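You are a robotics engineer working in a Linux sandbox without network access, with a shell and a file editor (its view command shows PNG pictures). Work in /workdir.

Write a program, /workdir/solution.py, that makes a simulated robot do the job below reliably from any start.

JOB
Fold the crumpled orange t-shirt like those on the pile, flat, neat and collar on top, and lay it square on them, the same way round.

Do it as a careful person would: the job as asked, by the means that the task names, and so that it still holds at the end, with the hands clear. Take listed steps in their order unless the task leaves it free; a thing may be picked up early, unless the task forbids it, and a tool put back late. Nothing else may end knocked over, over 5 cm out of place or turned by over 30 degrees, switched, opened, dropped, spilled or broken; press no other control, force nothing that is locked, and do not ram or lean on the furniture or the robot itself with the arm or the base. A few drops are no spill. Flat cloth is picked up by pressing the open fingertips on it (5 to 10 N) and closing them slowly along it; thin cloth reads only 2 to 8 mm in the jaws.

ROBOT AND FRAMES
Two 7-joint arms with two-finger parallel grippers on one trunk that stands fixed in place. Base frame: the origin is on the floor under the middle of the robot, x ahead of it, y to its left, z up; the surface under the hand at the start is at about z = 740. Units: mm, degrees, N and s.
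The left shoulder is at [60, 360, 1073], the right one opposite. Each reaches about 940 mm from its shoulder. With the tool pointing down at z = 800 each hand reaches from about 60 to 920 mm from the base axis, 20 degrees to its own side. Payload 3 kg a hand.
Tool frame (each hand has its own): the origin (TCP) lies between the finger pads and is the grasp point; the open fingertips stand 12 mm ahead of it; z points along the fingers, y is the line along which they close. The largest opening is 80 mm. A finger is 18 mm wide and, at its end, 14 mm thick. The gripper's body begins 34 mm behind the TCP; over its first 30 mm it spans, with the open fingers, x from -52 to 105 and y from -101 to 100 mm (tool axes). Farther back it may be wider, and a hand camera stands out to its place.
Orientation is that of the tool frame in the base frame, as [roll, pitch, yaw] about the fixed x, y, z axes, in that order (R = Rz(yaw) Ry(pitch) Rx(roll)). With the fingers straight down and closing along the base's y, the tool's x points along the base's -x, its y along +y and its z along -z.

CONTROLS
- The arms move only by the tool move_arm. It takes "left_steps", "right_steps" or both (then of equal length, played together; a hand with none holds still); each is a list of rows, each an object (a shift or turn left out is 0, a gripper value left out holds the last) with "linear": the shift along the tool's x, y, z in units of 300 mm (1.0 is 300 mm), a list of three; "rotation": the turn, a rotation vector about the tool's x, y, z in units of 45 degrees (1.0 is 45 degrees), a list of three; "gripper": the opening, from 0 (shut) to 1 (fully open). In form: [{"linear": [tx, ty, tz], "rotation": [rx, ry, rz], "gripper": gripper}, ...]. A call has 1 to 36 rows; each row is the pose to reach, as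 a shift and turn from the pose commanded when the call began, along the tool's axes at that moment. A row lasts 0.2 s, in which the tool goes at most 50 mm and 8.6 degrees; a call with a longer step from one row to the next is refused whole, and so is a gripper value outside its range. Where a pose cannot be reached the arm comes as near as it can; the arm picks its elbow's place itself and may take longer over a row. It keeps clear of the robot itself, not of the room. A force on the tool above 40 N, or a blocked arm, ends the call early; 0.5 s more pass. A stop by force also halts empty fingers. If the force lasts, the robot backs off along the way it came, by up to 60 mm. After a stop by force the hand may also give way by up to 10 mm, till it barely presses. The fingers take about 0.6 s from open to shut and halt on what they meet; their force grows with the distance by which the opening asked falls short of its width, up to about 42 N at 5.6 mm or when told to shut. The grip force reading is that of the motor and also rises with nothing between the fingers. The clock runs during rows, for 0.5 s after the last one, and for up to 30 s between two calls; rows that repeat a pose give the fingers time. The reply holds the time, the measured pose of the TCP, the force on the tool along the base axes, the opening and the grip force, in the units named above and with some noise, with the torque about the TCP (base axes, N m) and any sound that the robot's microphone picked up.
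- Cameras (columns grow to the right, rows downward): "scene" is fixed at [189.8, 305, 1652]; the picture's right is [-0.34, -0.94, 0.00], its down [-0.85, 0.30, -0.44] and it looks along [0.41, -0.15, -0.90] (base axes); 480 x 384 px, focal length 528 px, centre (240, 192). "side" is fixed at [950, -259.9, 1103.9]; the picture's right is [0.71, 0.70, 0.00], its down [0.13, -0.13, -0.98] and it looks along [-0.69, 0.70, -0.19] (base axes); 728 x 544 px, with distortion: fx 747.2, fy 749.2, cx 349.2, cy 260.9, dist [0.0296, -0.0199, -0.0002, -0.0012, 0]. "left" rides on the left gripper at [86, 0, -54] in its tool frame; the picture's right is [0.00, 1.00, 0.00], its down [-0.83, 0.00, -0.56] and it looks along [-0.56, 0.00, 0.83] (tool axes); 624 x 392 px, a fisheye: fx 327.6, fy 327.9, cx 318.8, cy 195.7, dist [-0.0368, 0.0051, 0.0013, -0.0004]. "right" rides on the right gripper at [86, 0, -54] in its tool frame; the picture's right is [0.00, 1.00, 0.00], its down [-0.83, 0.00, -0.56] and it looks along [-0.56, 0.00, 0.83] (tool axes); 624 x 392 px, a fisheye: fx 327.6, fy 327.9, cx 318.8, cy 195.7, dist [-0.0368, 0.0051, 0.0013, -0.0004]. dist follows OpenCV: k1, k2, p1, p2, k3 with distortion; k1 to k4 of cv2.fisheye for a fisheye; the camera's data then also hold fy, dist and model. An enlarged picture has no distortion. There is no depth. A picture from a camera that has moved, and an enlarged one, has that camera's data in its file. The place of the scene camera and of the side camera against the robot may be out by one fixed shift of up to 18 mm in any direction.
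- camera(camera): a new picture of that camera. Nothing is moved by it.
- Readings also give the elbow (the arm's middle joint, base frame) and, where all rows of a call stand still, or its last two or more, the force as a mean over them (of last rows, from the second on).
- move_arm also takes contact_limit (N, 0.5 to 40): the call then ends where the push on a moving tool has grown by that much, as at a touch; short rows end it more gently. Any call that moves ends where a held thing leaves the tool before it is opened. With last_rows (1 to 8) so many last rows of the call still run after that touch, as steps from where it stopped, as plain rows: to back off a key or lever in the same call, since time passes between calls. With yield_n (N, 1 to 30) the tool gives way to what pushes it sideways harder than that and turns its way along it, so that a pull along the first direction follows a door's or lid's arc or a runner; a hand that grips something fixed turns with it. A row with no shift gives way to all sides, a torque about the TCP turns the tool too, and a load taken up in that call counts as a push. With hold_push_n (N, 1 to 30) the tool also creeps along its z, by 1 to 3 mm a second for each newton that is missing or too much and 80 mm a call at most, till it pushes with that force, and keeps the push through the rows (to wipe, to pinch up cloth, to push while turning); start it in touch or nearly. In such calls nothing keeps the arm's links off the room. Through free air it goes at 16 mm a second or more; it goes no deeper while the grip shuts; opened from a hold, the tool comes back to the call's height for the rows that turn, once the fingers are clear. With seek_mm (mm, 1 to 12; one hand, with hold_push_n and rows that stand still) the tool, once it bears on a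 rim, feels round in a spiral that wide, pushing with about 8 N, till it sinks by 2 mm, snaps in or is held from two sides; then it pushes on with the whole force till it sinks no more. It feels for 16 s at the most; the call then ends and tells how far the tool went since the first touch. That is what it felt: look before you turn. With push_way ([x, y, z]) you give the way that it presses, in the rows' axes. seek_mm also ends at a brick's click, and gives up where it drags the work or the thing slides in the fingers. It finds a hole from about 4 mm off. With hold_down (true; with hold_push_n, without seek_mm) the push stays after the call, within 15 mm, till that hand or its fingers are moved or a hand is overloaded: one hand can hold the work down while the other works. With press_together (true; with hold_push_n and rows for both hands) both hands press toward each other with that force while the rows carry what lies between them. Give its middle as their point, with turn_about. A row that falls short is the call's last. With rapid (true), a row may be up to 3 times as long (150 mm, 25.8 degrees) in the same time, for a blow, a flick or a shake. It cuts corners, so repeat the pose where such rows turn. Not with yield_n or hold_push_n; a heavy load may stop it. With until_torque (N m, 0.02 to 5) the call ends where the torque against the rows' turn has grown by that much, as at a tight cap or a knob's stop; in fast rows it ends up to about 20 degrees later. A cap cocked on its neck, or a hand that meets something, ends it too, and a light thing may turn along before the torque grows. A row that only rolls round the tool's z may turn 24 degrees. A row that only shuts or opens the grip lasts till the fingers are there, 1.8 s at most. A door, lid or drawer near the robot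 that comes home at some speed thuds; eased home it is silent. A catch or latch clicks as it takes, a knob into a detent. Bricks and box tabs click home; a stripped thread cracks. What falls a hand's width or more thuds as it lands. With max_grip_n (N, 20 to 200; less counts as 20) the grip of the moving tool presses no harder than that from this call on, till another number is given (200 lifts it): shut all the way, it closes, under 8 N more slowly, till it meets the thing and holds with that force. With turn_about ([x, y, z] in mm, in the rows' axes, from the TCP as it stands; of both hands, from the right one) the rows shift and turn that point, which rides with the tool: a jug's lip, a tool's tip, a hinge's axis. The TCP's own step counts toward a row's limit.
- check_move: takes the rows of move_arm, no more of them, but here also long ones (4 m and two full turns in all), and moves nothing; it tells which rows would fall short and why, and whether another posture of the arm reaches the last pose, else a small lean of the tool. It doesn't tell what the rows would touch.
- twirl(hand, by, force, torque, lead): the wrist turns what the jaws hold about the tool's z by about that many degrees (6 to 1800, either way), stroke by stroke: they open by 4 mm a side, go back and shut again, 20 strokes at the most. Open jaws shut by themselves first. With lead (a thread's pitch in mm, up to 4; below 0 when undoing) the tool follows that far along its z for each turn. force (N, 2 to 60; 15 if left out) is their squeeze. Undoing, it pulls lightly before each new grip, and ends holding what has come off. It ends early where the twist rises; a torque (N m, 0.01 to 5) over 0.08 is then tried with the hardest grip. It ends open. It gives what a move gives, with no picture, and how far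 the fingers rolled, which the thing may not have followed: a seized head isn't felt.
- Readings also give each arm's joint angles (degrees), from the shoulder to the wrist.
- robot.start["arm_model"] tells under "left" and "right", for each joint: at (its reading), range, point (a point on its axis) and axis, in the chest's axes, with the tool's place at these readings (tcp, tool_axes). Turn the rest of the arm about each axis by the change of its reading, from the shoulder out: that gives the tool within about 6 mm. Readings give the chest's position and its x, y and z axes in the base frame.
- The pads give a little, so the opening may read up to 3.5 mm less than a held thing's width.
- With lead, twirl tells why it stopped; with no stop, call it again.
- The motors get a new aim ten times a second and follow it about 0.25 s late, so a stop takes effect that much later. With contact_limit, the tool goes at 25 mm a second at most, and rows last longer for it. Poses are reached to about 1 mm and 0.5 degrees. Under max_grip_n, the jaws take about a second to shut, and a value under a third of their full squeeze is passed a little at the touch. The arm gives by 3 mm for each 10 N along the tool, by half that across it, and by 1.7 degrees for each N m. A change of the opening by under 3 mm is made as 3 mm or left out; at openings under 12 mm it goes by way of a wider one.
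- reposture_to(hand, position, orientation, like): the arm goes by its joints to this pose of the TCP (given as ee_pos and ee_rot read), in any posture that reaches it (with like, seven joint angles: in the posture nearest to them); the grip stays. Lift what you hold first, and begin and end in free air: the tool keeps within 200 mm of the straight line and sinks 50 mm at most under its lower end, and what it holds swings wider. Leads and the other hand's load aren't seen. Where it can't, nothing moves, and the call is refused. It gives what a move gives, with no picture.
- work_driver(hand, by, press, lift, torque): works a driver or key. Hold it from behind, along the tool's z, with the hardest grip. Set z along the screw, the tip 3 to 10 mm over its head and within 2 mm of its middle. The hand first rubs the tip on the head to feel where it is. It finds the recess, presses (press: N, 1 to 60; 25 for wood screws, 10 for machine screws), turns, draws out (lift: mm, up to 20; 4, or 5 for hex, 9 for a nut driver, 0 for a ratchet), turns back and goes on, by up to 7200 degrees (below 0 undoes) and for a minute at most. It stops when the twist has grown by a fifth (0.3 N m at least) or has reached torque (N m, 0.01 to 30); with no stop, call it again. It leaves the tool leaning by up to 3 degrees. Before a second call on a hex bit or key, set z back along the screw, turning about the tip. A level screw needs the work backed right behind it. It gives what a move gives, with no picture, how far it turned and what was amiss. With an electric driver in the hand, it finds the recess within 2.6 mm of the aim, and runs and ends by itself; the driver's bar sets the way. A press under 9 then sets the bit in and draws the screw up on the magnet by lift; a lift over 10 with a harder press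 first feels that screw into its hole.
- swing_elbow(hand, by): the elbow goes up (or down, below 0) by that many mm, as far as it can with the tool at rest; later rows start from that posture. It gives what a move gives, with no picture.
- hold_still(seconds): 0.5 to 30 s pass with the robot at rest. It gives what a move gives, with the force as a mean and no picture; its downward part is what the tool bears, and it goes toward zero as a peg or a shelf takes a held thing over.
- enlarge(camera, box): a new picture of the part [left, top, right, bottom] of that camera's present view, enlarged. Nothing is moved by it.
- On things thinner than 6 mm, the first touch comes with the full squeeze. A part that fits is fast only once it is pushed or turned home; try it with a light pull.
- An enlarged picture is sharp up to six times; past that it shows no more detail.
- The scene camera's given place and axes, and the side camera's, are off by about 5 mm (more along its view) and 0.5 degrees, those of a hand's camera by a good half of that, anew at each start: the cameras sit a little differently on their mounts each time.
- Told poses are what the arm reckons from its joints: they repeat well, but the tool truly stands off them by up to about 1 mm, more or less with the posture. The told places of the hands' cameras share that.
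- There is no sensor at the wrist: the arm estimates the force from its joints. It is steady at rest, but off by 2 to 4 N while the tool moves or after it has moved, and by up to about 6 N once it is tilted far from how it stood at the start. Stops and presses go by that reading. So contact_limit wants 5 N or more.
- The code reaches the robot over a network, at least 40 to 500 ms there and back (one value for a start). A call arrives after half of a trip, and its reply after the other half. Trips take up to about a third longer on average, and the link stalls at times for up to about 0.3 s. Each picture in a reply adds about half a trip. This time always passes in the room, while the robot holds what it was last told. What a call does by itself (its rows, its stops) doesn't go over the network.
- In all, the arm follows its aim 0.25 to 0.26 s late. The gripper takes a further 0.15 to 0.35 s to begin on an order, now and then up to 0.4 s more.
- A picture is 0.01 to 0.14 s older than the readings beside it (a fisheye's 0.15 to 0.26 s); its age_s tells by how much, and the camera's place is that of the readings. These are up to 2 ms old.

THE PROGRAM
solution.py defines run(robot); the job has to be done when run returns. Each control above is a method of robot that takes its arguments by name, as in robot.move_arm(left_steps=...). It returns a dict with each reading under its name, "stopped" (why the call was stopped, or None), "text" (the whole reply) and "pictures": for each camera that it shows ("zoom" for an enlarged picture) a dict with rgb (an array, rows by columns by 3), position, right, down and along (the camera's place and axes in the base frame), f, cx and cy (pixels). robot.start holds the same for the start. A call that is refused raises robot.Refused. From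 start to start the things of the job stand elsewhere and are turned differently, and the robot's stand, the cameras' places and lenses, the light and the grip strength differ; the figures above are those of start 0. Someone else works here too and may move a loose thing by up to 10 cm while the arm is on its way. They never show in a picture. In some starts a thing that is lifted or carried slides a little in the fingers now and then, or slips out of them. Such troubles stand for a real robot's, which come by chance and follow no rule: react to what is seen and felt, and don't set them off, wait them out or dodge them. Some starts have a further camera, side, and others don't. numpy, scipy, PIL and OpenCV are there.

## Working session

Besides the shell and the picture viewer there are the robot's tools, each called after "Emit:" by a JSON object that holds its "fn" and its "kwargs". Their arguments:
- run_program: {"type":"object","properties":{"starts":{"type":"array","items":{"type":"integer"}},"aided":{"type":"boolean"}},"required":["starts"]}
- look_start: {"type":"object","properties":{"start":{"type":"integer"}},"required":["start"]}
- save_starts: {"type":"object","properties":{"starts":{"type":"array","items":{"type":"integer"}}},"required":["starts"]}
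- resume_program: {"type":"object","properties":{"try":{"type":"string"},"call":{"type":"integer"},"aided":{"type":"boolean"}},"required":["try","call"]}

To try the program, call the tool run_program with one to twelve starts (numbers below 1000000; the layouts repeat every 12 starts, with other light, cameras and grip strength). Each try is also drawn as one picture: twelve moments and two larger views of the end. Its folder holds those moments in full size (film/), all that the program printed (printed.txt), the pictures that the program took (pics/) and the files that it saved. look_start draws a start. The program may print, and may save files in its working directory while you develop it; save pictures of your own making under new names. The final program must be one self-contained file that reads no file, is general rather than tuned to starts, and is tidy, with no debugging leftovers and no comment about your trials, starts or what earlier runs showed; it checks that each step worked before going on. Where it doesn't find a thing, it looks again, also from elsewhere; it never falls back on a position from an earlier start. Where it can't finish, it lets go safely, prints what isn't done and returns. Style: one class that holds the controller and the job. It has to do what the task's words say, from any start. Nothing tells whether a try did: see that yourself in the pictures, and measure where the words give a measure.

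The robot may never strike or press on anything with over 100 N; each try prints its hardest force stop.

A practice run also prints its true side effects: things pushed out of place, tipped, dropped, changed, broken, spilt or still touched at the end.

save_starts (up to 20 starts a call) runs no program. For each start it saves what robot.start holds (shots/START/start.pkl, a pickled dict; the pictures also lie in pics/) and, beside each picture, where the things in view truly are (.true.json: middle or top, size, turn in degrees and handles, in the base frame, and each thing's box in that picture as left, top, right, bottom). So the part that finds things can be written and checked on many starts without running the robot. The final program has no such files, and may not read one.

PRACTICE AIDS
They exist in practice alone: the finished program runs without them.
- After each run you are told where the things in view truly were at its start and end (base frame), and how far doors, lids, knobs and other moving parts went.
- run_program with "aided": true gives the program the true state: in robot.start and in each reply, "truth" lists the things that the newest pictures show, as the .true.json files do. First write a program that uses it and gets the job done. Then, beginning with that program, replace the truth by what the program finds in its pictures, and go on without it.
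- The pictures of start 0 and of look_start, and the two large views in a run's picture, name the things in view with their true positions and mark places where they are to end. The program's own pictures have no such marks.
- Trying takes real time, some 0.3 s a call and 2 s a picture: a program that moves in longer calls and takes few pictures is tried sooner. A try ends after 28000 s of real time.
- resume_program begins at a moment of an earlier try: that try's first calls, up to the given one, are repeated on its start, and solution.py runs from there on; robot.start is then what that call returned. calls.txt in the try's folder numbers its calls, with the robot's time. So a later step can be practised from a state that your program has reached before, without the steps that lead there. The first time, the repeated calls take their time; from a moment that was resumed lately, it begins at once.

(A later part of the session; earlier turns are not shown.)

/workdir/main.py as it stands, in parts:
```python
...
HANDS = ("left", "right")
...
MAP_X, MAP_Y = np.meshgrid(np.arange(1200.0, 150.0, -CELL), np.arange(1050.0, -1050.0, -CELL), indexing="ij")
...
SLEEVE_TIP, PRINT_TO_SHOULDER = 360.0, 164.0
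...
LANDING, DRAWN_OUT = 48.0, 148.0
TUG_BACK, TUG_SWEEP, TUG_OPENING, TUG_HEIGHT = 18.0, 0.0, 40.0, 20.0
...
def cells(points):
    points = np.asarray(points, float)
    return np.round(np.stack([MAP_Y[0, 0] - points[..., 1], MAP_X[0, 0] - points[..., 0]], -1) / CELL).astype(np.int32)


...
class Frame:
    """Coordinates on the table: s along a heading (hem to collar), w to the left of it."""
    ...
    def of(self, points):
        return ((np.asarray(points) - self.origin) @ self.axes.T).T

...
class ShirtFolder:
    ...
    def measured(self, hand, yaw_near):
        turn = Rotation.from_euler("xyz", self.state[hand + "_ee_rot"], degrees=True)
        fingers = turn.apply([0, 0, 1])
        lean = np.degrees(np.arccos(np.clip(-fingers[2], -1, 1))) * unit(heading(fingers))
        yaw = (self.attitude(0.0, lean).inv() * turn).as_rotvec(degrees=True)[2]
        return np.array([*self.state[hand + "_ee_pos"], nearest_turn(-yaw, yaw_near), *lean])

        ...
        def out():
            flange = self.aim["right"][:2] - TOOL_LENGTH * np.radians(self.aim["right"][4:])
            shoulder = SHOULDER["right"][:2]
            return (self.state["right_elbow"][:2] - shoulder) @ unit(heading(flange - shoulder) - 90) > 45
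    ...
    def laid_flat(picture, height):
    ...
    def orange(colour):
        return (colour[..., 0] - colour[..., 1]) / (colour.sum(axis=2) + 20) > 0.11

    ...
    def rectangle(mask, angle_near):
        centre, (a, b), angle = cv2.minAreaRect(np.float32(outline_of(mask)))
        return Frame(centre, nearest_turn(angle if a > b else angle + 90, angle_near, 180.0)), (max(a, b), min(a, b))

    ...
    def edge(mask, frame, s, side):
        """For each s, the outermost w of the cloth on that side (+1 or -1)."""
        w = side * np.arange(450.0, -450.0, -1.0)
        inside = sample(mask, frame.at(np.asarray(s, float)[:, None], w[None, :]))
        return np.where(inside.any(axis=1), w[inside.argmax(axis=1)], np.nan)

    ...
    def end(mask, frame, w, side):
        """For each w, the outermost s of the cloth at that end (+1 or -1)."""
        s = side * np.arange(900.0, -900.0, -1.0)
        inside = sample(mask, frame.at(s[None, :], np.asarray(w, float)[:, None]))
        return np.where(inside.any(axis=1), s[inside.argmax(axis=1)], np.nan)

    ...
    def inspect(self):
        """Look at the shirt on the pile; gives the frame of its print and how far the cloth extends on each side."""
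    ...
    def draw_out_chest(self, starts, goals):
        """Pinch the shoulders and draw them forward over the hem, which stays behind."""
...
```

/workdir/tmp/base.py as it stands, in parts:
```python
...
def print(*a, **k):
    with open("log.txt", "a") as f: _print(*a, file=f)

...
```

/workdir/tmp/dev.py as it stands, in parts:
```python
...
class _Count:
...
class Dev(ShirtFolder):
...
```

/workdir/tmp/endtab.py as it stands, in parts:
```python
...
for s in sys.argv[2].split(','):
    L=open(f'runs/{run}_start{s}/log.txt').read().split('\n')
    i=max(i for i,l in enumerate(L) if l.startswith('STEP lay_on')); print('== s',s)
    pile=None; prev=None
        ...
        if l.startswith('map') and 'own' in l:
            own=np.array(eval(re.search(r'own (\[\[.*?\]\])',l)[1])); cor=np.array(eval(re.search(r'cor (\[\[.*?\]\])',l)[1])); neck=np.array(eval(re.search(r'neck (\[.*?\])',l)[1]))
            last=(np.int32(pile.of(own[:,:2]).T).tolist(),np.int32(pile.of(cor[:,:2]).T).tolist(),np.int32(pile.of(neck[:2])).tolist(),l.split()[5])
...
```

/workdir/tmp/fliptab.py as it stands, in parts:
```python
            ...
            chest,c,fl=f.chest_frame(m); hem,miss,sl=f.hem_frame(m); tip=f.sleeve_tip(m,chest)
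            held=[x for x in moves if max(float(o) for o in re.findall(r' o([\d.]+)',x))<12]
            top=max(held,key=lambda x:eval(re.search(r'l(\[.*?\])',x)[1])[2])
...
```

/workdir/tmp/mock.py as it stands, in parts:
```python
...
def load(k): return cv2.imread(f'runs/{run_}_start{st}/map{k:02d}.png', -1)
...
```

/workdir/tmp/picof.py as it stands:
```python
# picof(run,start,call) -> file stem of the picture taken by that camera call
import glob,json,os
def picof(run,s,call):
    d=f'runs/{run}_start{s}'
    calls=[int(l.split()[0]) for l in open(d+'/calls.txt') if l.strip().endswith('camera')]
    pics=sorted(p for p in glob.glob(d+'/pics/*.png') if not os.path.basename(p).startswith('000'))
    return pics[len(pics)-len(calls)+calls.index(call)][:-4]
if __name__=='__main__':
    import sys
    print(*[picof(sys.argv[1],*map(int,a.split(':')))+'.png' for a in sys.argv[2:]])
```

View /workdir/tmp/c.png

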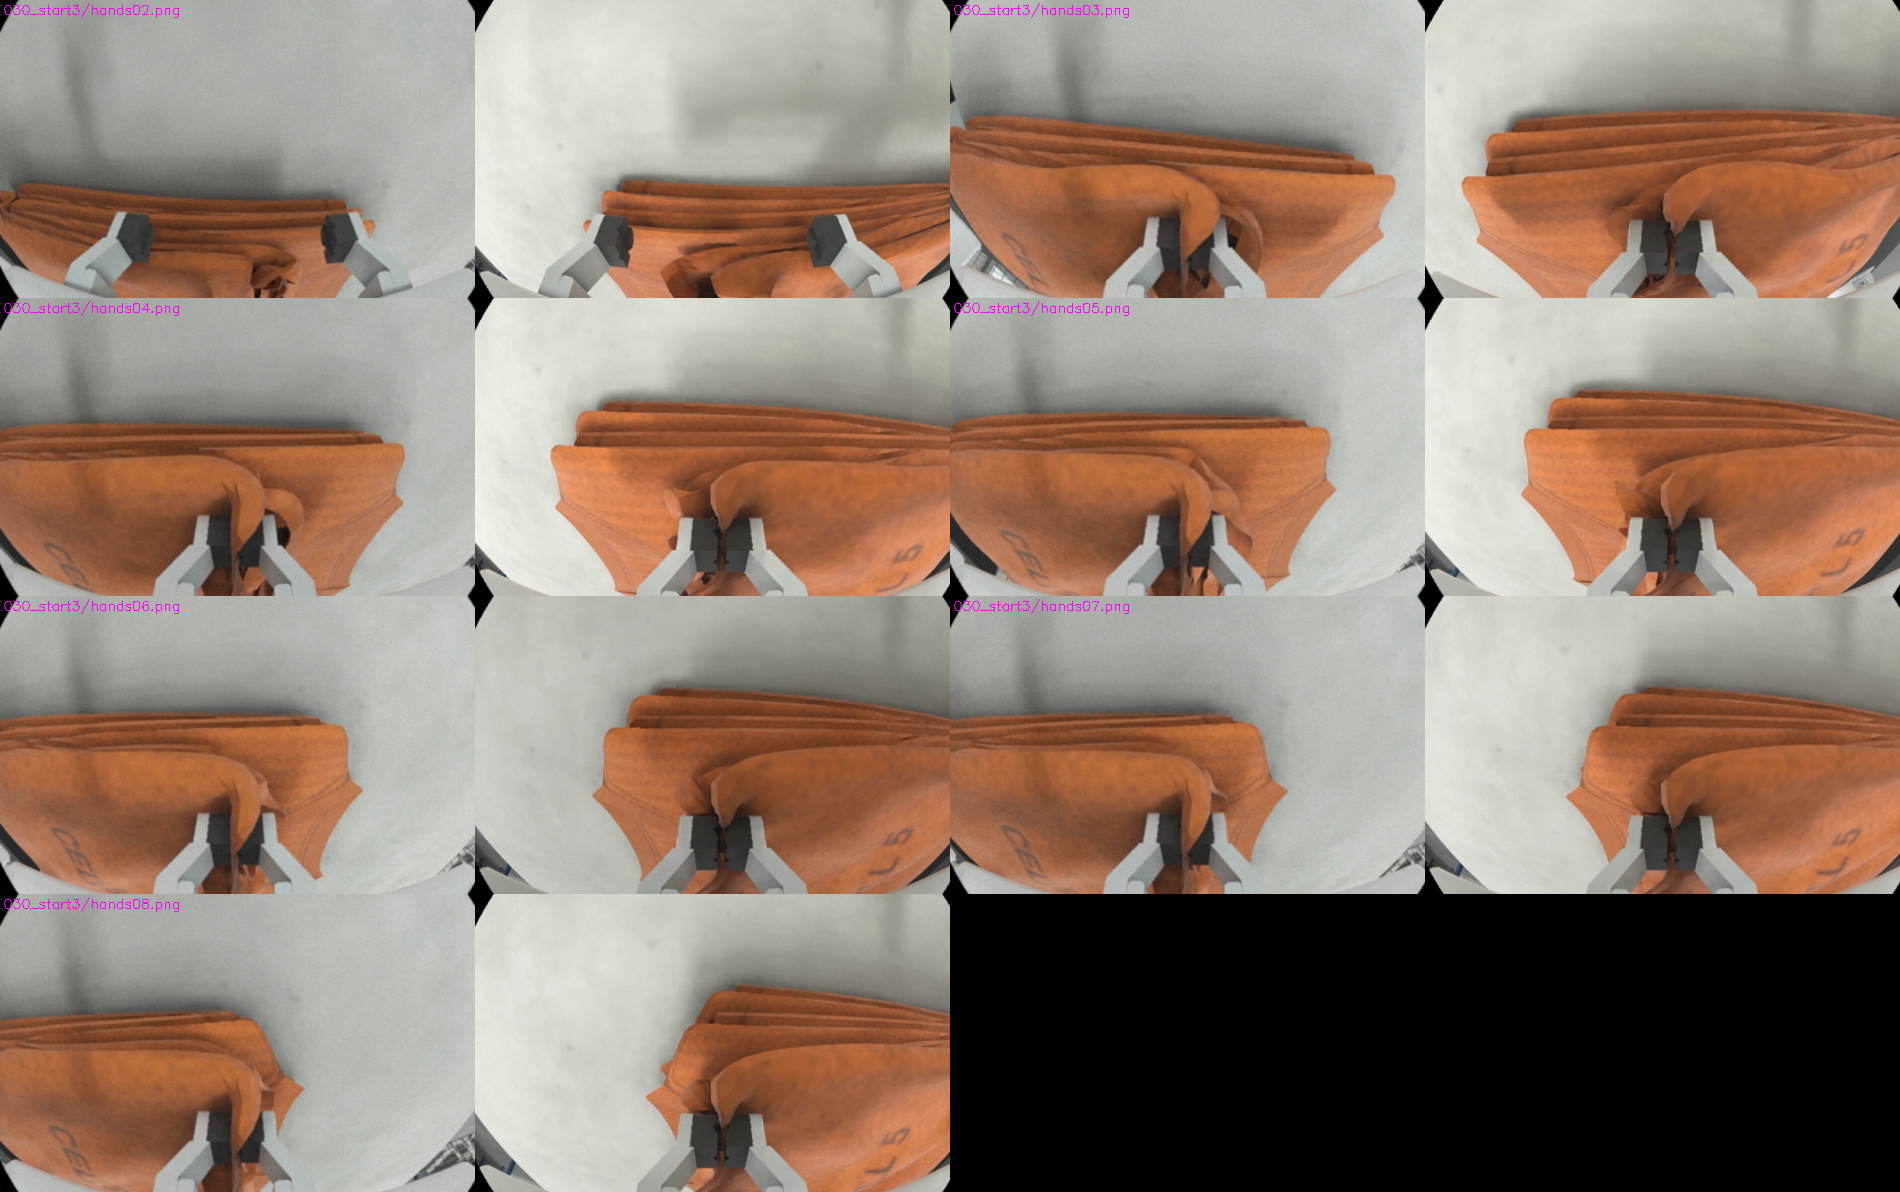

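```bash
cd /workdir && cat > tmp/pretug.py <<'E'
# pretug.py RUN starts : hand pictures over the tug's grips
import sys,re,cv2,numpy as np
sys.path.insert(0,'tmp')
from picof import picof
run=sys.argv[1]; T=[]
for s in sys.argv[2].split(','):
    L=open(f'runs/{run}_start{s}/log.txt').read().split('\n')
    i=next(i for i,l in enumerate(L) if l.startswith('inspect')); j=next(j for j in range(i,len(L)) if L[j].startswith('share'))
    n=int(L[j-1].split()[0][1:])
    for k in (1,2):
        p=cv2.imread(picof(run,int(s),n+k)+'.png')[70:300,190:450]; p=cv2.resize(p,None,fx=1.85,fy=1.85,interpolation=cv2.INTER_CUBIC); cv2.putText(p,'s'+s,(3,16),0,.6,(255,0,0),2); T.append(p)
T+=[0*T[0]]*(-len(T)%4)
cv2.imwrite('tmp/c.png',np.vstack([np.hstack(T[i:i+4]) for i in range(0,len(T),4)]))
E
python tmp/pretug.py 029 3,5,9,2,8,11,6,7
```

```text
Traceback (most recent call last):
  File "/workdir/tmp/pretug.py", line 11, in <module>
    p=cv2.imread(picof(run,int(s),n+k)+'.png')[70:300,190:450]; p=cv2.resize(p,None,fx=1.85,fy=1.85,interpolation=cv2.INTER_CUBIC); cv2.putText(p,'s'+s,(3,16),0,.6,(255,0,0),2); T.append(p)
                 ~~~~~^^^^^^^^^^^^^^^^
  File "/workdir/tmp/picof.py", line 7, in picof
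    return pics[len(pics)-len(calls)+calls.index(call)][:-4]
                                     ~~~~~~~~~~~^^^^^^
ValueError: 194 is not in list
```

View /workdir/tmp/c.png

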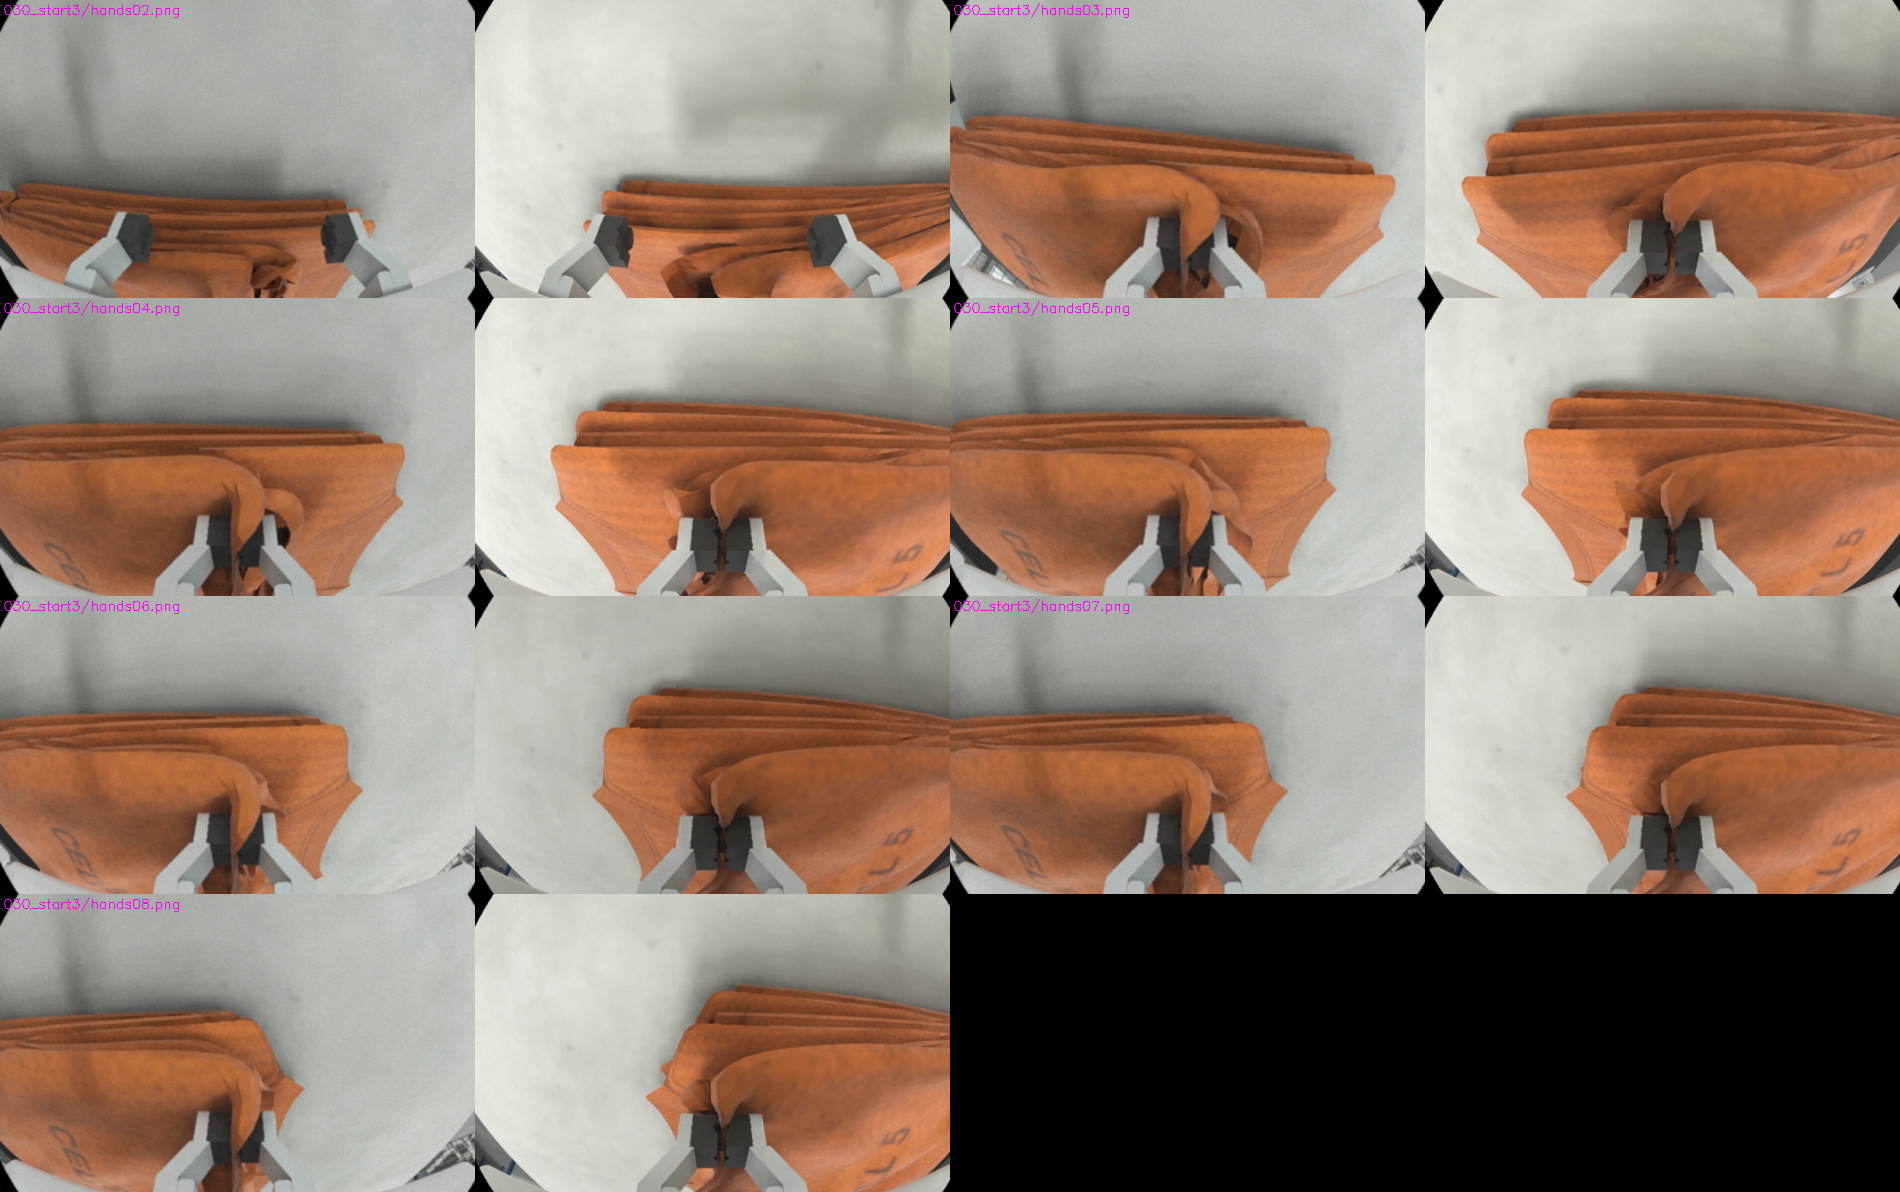

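```bash
cd /workdir && python - <<'E'
s=open('tmp/pretug.py').read()
s=s.replace("    for k in (1,2):\n","    cams=[int(l.split()[0]) for l in open(f'runs/{run}_start{s}/calls.txt') if l.strip().endswith('camera') and float(l.split()[1])>=float(L[j-1].split()[1][2:])-0.05]\n    for k in cams[:2]:\n").replace("n+k)","k)").replace("1.85","1.6")
open('tmp/pretug.py','w').write(s)
E
python tmp/pretug.py 029 3,5,9,2,8,11,6,7 && cp tmp/c.png tmp/c1.png
```

```text
(no output)
```

View /workdir/tmp/c1.png

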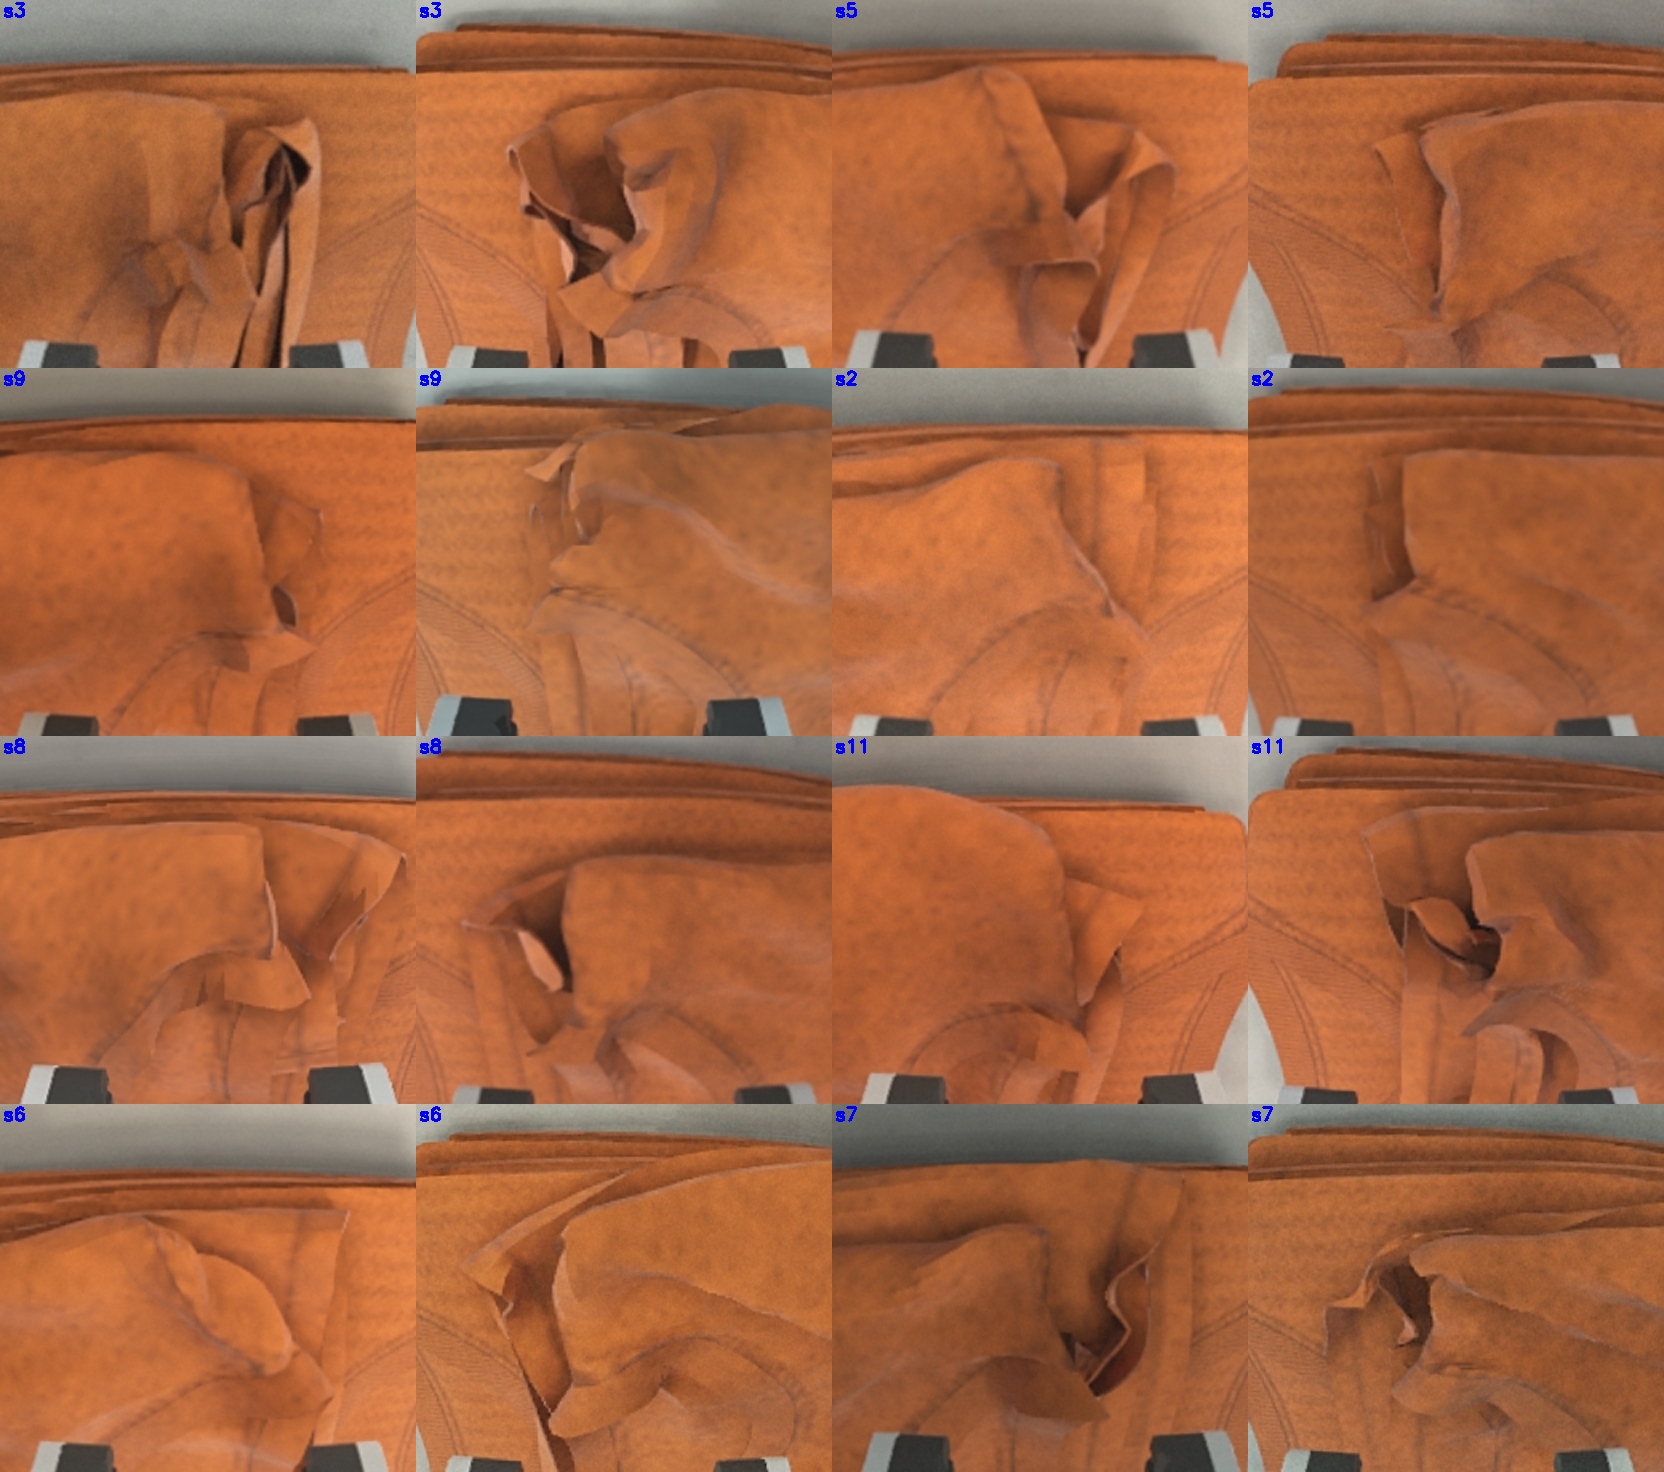

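```bash
cd /workdir && cat > tmp/probe_tug.py <<'E'

def run(robot):
    f = Dev(_Count(robot)); f.aim = {h: f.measured(h, 0) for h in HANDS}
    f.pile, f.pile_size, f.work, f.near_edge, f.right_edge = Frame(*PILE), (354, 280), np.array([568., -116]), 418, -630
    logo, extent = f.inspect()
    s, skew = f.pile.of(logo.origin)[0], 50 * np.radians(logo.angle - f.pile.angle)
    start = s + PRINT_TO_SHOULDER - TUG_BACK
    f.draw_out_chest({"left": start - skew, "right": start + skew}, dict.fromkeys(HANDS, DRAWN_OUT))
    f.inspect()
PILE = ((624.6,-150.8),1.5)
E
cat > tmp/mk.sh <<'E'
#!/bin/bash
# mk.sh PROBE "overrides"
(cat main.py tmp/dev.py $1; echo "$2") > solution.py && python -c "import solution"
E
chmod +x tmp/mk.sh; tmp/mk.sh tmp/probe_tug.py "TUG_BACK,TUG_SWEEP,TUG_OPENING=24,-1,40"
```

```text
(no output)
```

Emit:
{"fn": "resume_program", "kwargs": {"try": "029_start3", "call": 147, "aided": true}}

```text
start 3: the program ran to its end; ended at 317 s after 22 calls; force stops 0; side effects: shirt pile was pushed out of place; picture: runs/031_start3/film.png
truly, at the start (base frame, mm): orange t-shirt middle [669.0, 113.0, 768.0], its own corners (two of the hem, then the upper outer ends) [[592.0, -105.0, 745.0], [490.0, 326.0, 742.0], [778.0, 147.0, 745.0], [755.0, 75.0, 741.0]], the middle of its top edge [730.0, 139.0, 779.0], 27% lying open; folded orange t-shirt middle [630.0, -344.0, 769.0], turned -89.0 degrees; folded orange t-shirt middle [636.0, -352.0, 749.0], turned -91.0 degrees
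truly, at the end (base frame, mm): orange t-shirt middle [635.0, -153.0, 793.0], its own corners (two of the hem, then the upper outer ends) [[737.0, -101.0, 804.0], [768.0, -194.0, 804.0], [681.0, -101.0, 806.0], [606.0, -157.0, 784.0]], the middle of its top edge [797.0, -140.0, 781.0], 26% lying open
```

```bash
cd /workdir; tmp/mk.sh tmp/probe_tug.py "TUG_BACK,TUG_SWEEP,TUG_OPENING=36,-1,40"
```

```text
(no output)
```

Emit:
{"fn": "resume_program", "kwargs": {"try": "029_start3", "call": 147, "aided": true}}

```text
start 3: the program ran to its end; ended at 321 s after 22 calls; force stops 0; side effects: shirt pile was pushed out of place; picture: runs/032_start3/film.png
truly, at the start (base frame, mm): orange t-shirt middle [669.0, 113.0, 768.0], its own corners (two of the hem, then the upper outer ends) [[592.0, -105.0, 745.0], [490.0, 326.0, 742.0], [778.0, 147.0, 745.0], [755.0, 75.0, 741.0]], the middle of its top edge [730.0, 139.0, 779.0], 27% lying open; folded orange t-shirt middle [630.0, -344.0, 769.0], turned -89.0 degrees; folded orange t-shirt middle [636.0, -352.0, 749.0], turned -91.0 degrees
truly, at the end (base frame, mm): orange t-shirt middle [614.0, -153.0, 794.0], its own corners (two of the hem, then the upper outer ends) [[724.0, -99.0, 800.0], [696.0, -200.0, 795.0], [675.0, -104.0, 806.0], [590.0, -157.0, 784.0]], the middle of its top edge [800.0, -142.0, 781.0], 28% lying open
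```

```bash
cd /workdir; tmp/mk.sh tmp/probe_tug.py "TUG_BACK,TUG_SWEEP,TUG_OPENING,DRAWN_OUT=50,-1,44,135"
```

```text
(no output)
```

Emit:
{"fn": "resume_program", "kwargs": {"try": "029_start3", "call": 147, "aided": true}}

```text
start 3: the program ran to its end; ended at 317 s after 22 calls; force stops 0; side effects: shirt pile was pushed out of place; picture: runs/033_start3/film.png
truly, at the start (base frame, mm): orange t-shirt middle [669.0, 113.0, 768.0], its own corners (two of the hem, then the upper outer ends) [[592.0, -105.0, 745.0], [490.0, 326.0, 742.0], [778.0, 147.0, 745.0], [755.0, 75.0, 741.0]], the middle of its top edge [730.0, 139.0, 779.0], 27% lying open; folded orange t-shirt middle [630.0, -344.0, 769.0], turned -89.0 degrees; folded orange t-shirt middle [636.0, -352.0, 749.0], turned -91.0 degrees
truly, at the end (base frame, mm): orange t-shirt middle [611.0, -152.0, 794.0], its own corners (two of the hem, then the upper outer ends) [[724.0, -103.0, 800.0], [702.0, -208.0, 795.0], [668.0, -106.0, 804.0], [583.0, -155.0, 784.0]], the middle of its top edge [753.0, -145.0, 781.0], 26% lying open
```

```bash
cd /workdir; cat > tmp/tugtab.py <<'E'
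# tugtab.py px py angle dirs... : truth in pile frame + last maps
import sys,re,cv2,glob,numpy as np
sys.path.insert(0,'.')
from main import *
pile=Frame([float(sys.argv[1]),float(sys.argv[2])],float(sys.argv[3])); T=[]
for d in sys.argv[4:]:
    print('==',d); prev=None
    for l in open('runs/'+d+'/log.txt').read().split('\n'):
        if l.startswith('  #'):
            o=[float(x) for x in re.findall(r' o([\d.]+)',l)]
            if max(o)<14 and (prev is None or min(prev)>=14): print('   grip',o)
            prev=o
        if l.startswith('map') and 'own' in l:
            k=int(l.split()[1]); own=np.array(eval(re.search(r'own (\[\[.*?\]\])',l)[1])); cor=np.array(eval(re.search(r'cor (\[\[.*?\]\])',l)[1])); neck=np.array(eval(re.search(r'neck (\[.*?\])',l)[1]))
            last=(np.int32(pile.of(own[:,:2]).T).tolist(),np.int32(pile.of(cor[:,:2]).T).tolist(),np.int32(pile.of(neck[:2])).tolist(),l.split()[5])
        if l.startswith('inspect') and k>1: print('  ',l.split('front')[0],'hem',last[0][:2],'cor',last[1],'neck',last[2],last[3])
    m=cv2.imread(f'runs/{d}/map{k:02d}.png')[...,:3]; cx,cy=cells(pile.origin); p=cv2.resize(np.pad(m,((120,120),(0,0),(0,0)))[cy:cy+240,cx-95:cx+95],None,fx=2,fy=2,interpolation=cv2.INTER_CUBIC); cv2.putText(p,d,(3,14),0,.5,(255,0,0),1); T.append(p)
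cv2.imwrite('tmp/c.png',np.hstack(T))
E
python tmp/tugtab.py 624.6 -150.8 1.5 031_start3 032_start3 033_start3
```

```text
== 031_start3
   grip [4.8, 6.7]
   inspect [22.9  0.3] 0.6 [195.7 171.5 139.4 156.6]  hem [[113, 46], [142, -46]] cor [[173, -130], [166, 138], [-149, 117], [-114, -154]] neck [172, 6] 823.0
== 032_start3
   grip [2.6, 5.8]
   inspect [28.7 -0.8] 3.7 [199.7 174.7 138.9 145.5]  hem [[100, 49], [70, -51]] cor [[179, -125], [158, 128], [-162, 126], [-149, -139]] neck [175, 4] 826.0
== 033_start3
   grip [2.2, 3.8]
   inspect [31.6 -0.7] 3.7 [177.7 175.1 138.6 143.8]  hem [[100, 45], [75, -59]] cor [[163, -118], [140, 133], [-163, 128], [-148, -140]] neck [128, 2] 825.0
```

View /workdir/tmp/c.png

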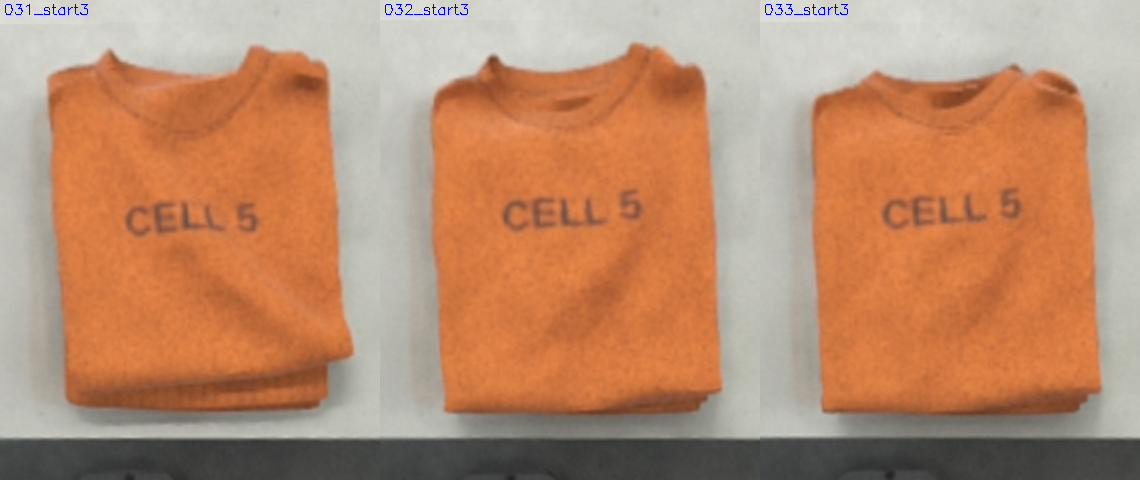

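```bash
cd /workdir; cat > tmp/pregrip.py <<'E'
# pregrip.py RUN starts : hand pictures over the packet's grips, laid flat
import sys,re,cv2,json,numpy as np
sys.path.insert(0,'tmp'); sys.path.insert(0,'.')
from picof import picof
from main import *
run=sys.argv[1]; T=[]
for s in sys.argv[2].split(','):
    L=open(f'runs/{run}_start{s}/log.txt').read().split('\n')
    i=next(i for i,l in enumerate(L) if l.startswith('STEP lay_on')); j=next(j for j in range(i,len(L)) if L[j].startswith('share'))
    cams=[int(l.split()[0]) for l in open(f'runs/{run}_start{s}/calls.txt') if l.strip().endswith('camera') and float(l.split()[1])>=float(L[j-1].split()[1][2:])-0.05]
    pos=[np.array(eval(x)) for x in re.findall(r' [lr](\[.*?\])',L[j-1])]; out=[]
    for k,p,h in zip(cams,pos,HANDS):
        st=picof(run,int(s),k); pic=json.load(open(st+'.json')); pic['rgb']=cv2.imread(st+'.png')[...,::-1]
        col,_=ShirtFolder.laid_flat(pic,8.0); m=ShirtFolder.orange(col)&(np.hypot(MAP_X-p[0],MAP_Y-p[1])<70)
        out.append(ShirtFolder.end(m,Frame(p[:2],90),[-9,0,9],1).tolist()+ShirtFolder.edge(m,Frame(p[:2],90),[-25],1 if h=='right' else -1).tolist())
        cx,cy=cells(p[:2]); t=cv2.resize(np.uint8(col[cy-35:cy+36,cx-35:cx+36,::-1]),None,fx=4,fy=4,interpolation=cv2.INTER_CUBIC)
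        for a in (-1,1): cv2.rectangle(t,(142+a*60,142-18),(142+a*88,142+18),(255,0,0),1)
        cv2.putText(t,f's{s} {h}',(3,16),0,.6,(255,0,0),1); T.append(t)
    print(s,out,[l for l in L[j:j+12] if l.startswith('dip')])
T+=[0*T[0]]*(-len(T)%6)
cv2.imwrite('tmp/c.png',np.vstack([np.hstack(T[i:i+6]) for i in range(0,len(T),6)]))
E
python tmp/pregrip.py 029 1,2,3,5,6,7,8,9,11
```

```text
1 [[9.0, 10.0, 17.0, -32.0], [18.0, 17.0, 14.0, 29.0]] ['dip left 3.2', 'dip right 1.3']
2 [[20.0, 24.0, 28.0, -31.0], [27.0, 23.0, 19.0, 32.0]] ['dip left 4.2', 'dip right 1.3']
3 [[26.0, 30.0, 34.0, -29.0], [31.0, 31.0, 28.0, 34.0]] ['dip left 4.9', 'dip right 2.0']
5 [[22.0, 30.0, 27.0, -34.0], [24.0, 20.0, 16.0, 24.0]] ['dip left 5.4', 'dip right -0.3']
6 [[19.0, 23.0, 27.0, -32.0], [18.0, 14.0, 11.0, 19.0]] ['dip left 5.4', 'dip right 3.7']
7 [[17.0, 21.0, 33.0, -38.0], [21.0, 18.0, 17.0, 25.0]] ['dip left 4.7', 'dip right 1.2']
8 [[22.0, 21.0, 22.0, -35.0], [24.0, 23.0, 19.0, 26.0]] ['dip left 3.5', 'dip right 1.3']
9 [[21.0, 24.0, 29.0, -27.0], [20.0, 16.0, 15.0, 30.0]] ['dip left 4.9', 'dip right 2.7']
11 [[19.0, 23.0, 27.0, -31.0], [24.0, 20.0, 20.0, 33.0]] ['dip left 1.0', 'dip right 3.0']
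```

View /workdir/tmp/c.png

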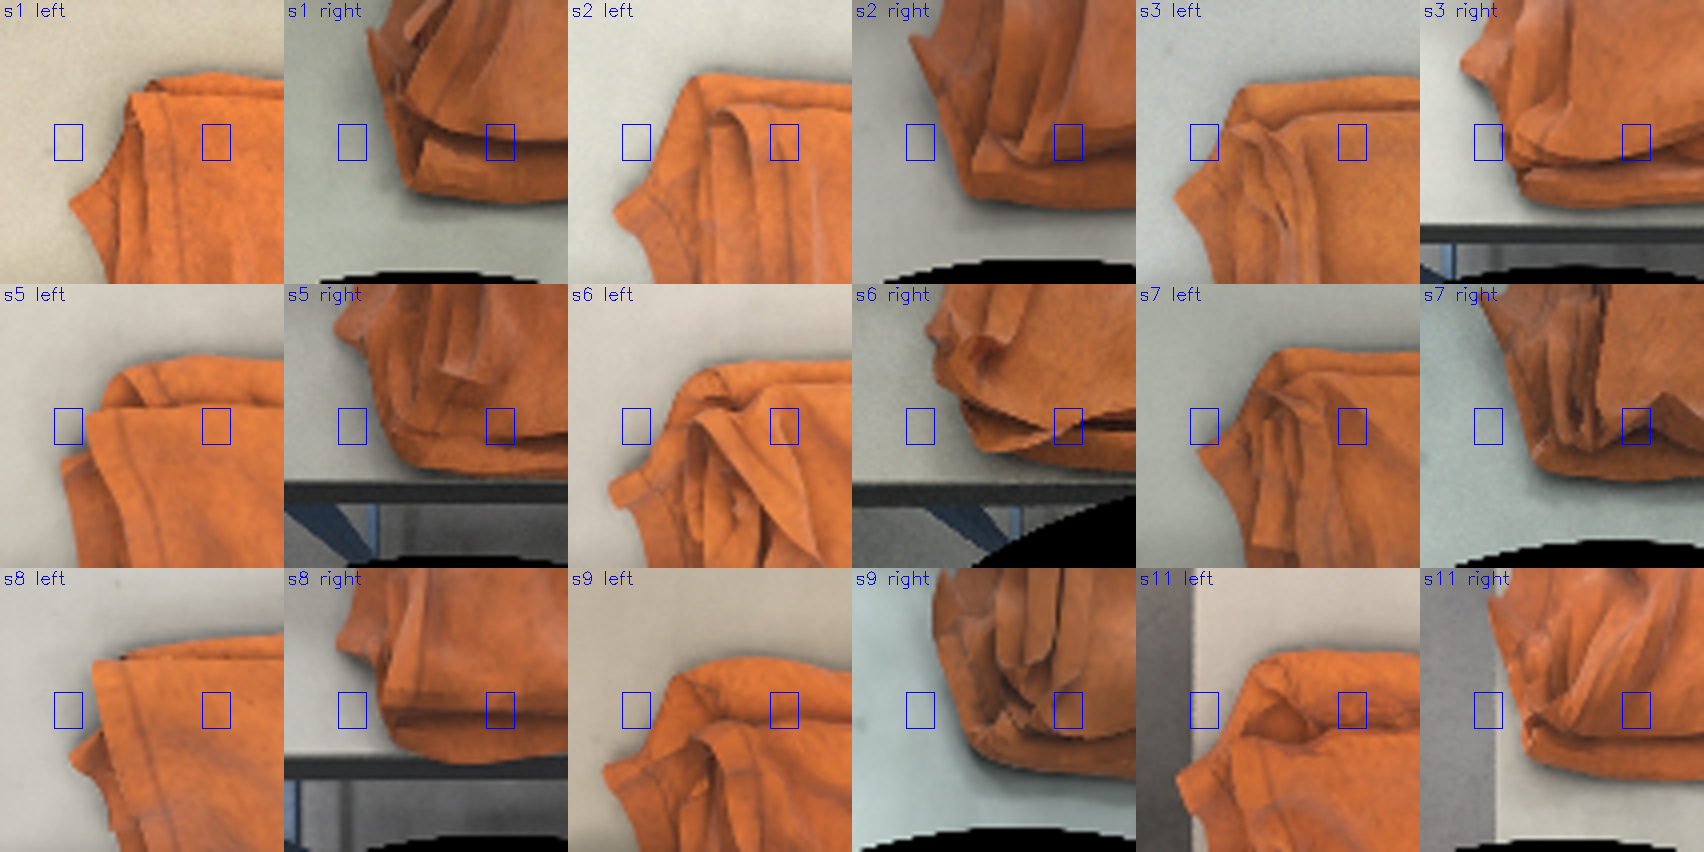

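```bash
cd /workdir && for s in 0 1 2 3 5 6 7 8 9 10 11; do echo -n "s$s "; awk '/^STEP fold_in_half/{p=1} /^STEP lay/{p=0} p' runs/029_start$s/log.txt | grep -E "^dip|o[0-9]\.[0-9] " | sed -E 's/.* l\[([^]]*)\] F\[([^]]*)\] o([0-9.]+) .* r\[([^]]*)\] F\[([^]]*)\] o([0-9.]+) .*/\3\/\6/' | tr '\n' ' '; echo; done; sed -e "s/STEP lay_on/STEP fold_in_half/; s/\[-9,0,9\],1)/[-9,0,9],-1)/; s/\[-25\]/[25]/; s/a\*60/a*48/; s/a\*88/a*76/" tmp/pregrip.py > tmp/prehem.py; python tmp/prehem.py 029 0,1,2,5,6,7,8,9,11
```

```text
s0 dip left 1.5 dip right 3.1 5.4/3.6 5.4/3.6 3.1/3.4 3.1/3.4 3.1/3.4 
s1 dip left 4.4 dip right 4.0 4.5/4.5 4.5/4.5 4.2/4.5 4.2/4.5 4.2/4.5 4.2/4.5 4.2/4.5 4.2/4.5 4.2/4.5 4.2/4.5 4.2/4.5 4.2/4.5 4.2/4.5 
s2 dip left 4.3 dip right 4.0 5.2/4.4 5.2/4.4 4.4/4.1 4.4/4.1 4.8/4.1 
s3 dip left 4.8 dip right 4.8 4.3/3.8 4.3/3.8 4.1/3.8 4.1/3.8 4.3/3.8 
s5 dip left 6.2 dip right 4.4 6.3/4.5 6.3/4.5 6.3/4.5 5.7/3.9 5.7/3.9 5.7/3.9 5.7/3.9 5.7/3.9 5.7/3.9 5.7/3.9 5.7/3.9 5.7/4.2 
s6 dip left 4.2 dip right 4.7 4.4/7.0 4.4/7.0 4.2/5.2 4.2/5.2 4.2/5.2 4.2/5.2 4.2/5.2 4.7/5.2 
s7 dip left 5.7 dip right 4.4 4.2/3.3 4.2/3.3 4.2/3.3 4.2/3.3 4.2/3.3 4.2/3.3 4.2/3.3 4.2/3.3 4.2/3.3 4.2/3.3 4.2/3.3 4.2/3.3 
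s8 dip left 5.1 dip right 4.7 4.9/4.7 4.9/4.7 4.7/4.2 4.7/4.2 4.2/4.4 
s9 dip left 4.1 dip right 3.6 4.1/4.3 4.1/4.3 3.8/4.1 3.8/4.1 4.1/4.3 
s10 dip left 4.5 dip right 5.6 4.6/4.0 4.6/4.0 4.2/4.0 4.2/4.0 4.4/4.2 
s11 dip left 2.8 dip right 4.8 4.4/3.7 4.4/3.7 3.6/3.6 3.4/3.6 3.4/3.6 
0 [[-14.0, -14.0, -14.0, -15.0], [-16.0, -13.0, -12.0, 25.0]] ['dip left 1.5', 'dip right 3.1']
1 [[-18.0, -18.0, -18.0, -29.0], [-15.0, -14.0, -14.0, 16.0]] ['dip left 4.4', 'dip right 4.0']
2 [[-15.0, -15.0, -12.0, -27.0], [-13.0, -14.0, -10.0, 20.0]] ['dip left 4.3', 'dip right 4.0']
5 [[-12.0, -12.0, -12.0, -23.0], [-13.0, -13.0, -14.0, 24.0]] ['dip left 6.2', 'dip right 4.4']
6 [[-19.0, -18.0, -18.0, -22.0], [-15.0, -18.0, -15.0, 22.0]] ['dip left 4.2', 'dip right 4.7']
7 [[-17.0, -16.0, -16.0, -28.0], [-10.0, -10.0, -10.0, 27.0]] ['dip left 5.7', 'dip right 4.4']
8 [[-20.0, -17.0, -16.0, -28.0], [-14.0, -14.0, -15.0, 25.0]] ['dip left 5.1', 'dip right 4.7']
9 [[-9.0, -9.0, -8.0, -30.0], [-15.0, -14.0, -10.0, 27.0]] ['dip left 4.1', 'dip right 3.6']Traceback (most recent call last):
  File "/workdir/tmp/prehem.py", line 10, in <module>
    cams=[int(l.split()[0]) for l in open(f'runs/{run}_start{s}/calls.txt') if l.strip().endswith('camera') and float(l.split()[1])>=float(L[j-1].split()[1][2:])-0.05]
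                                                                                                                                     ~~~~~^^^^^^^^^^^^^^^^^^^^^^^
ValueError: could not convert string to float: ''
```

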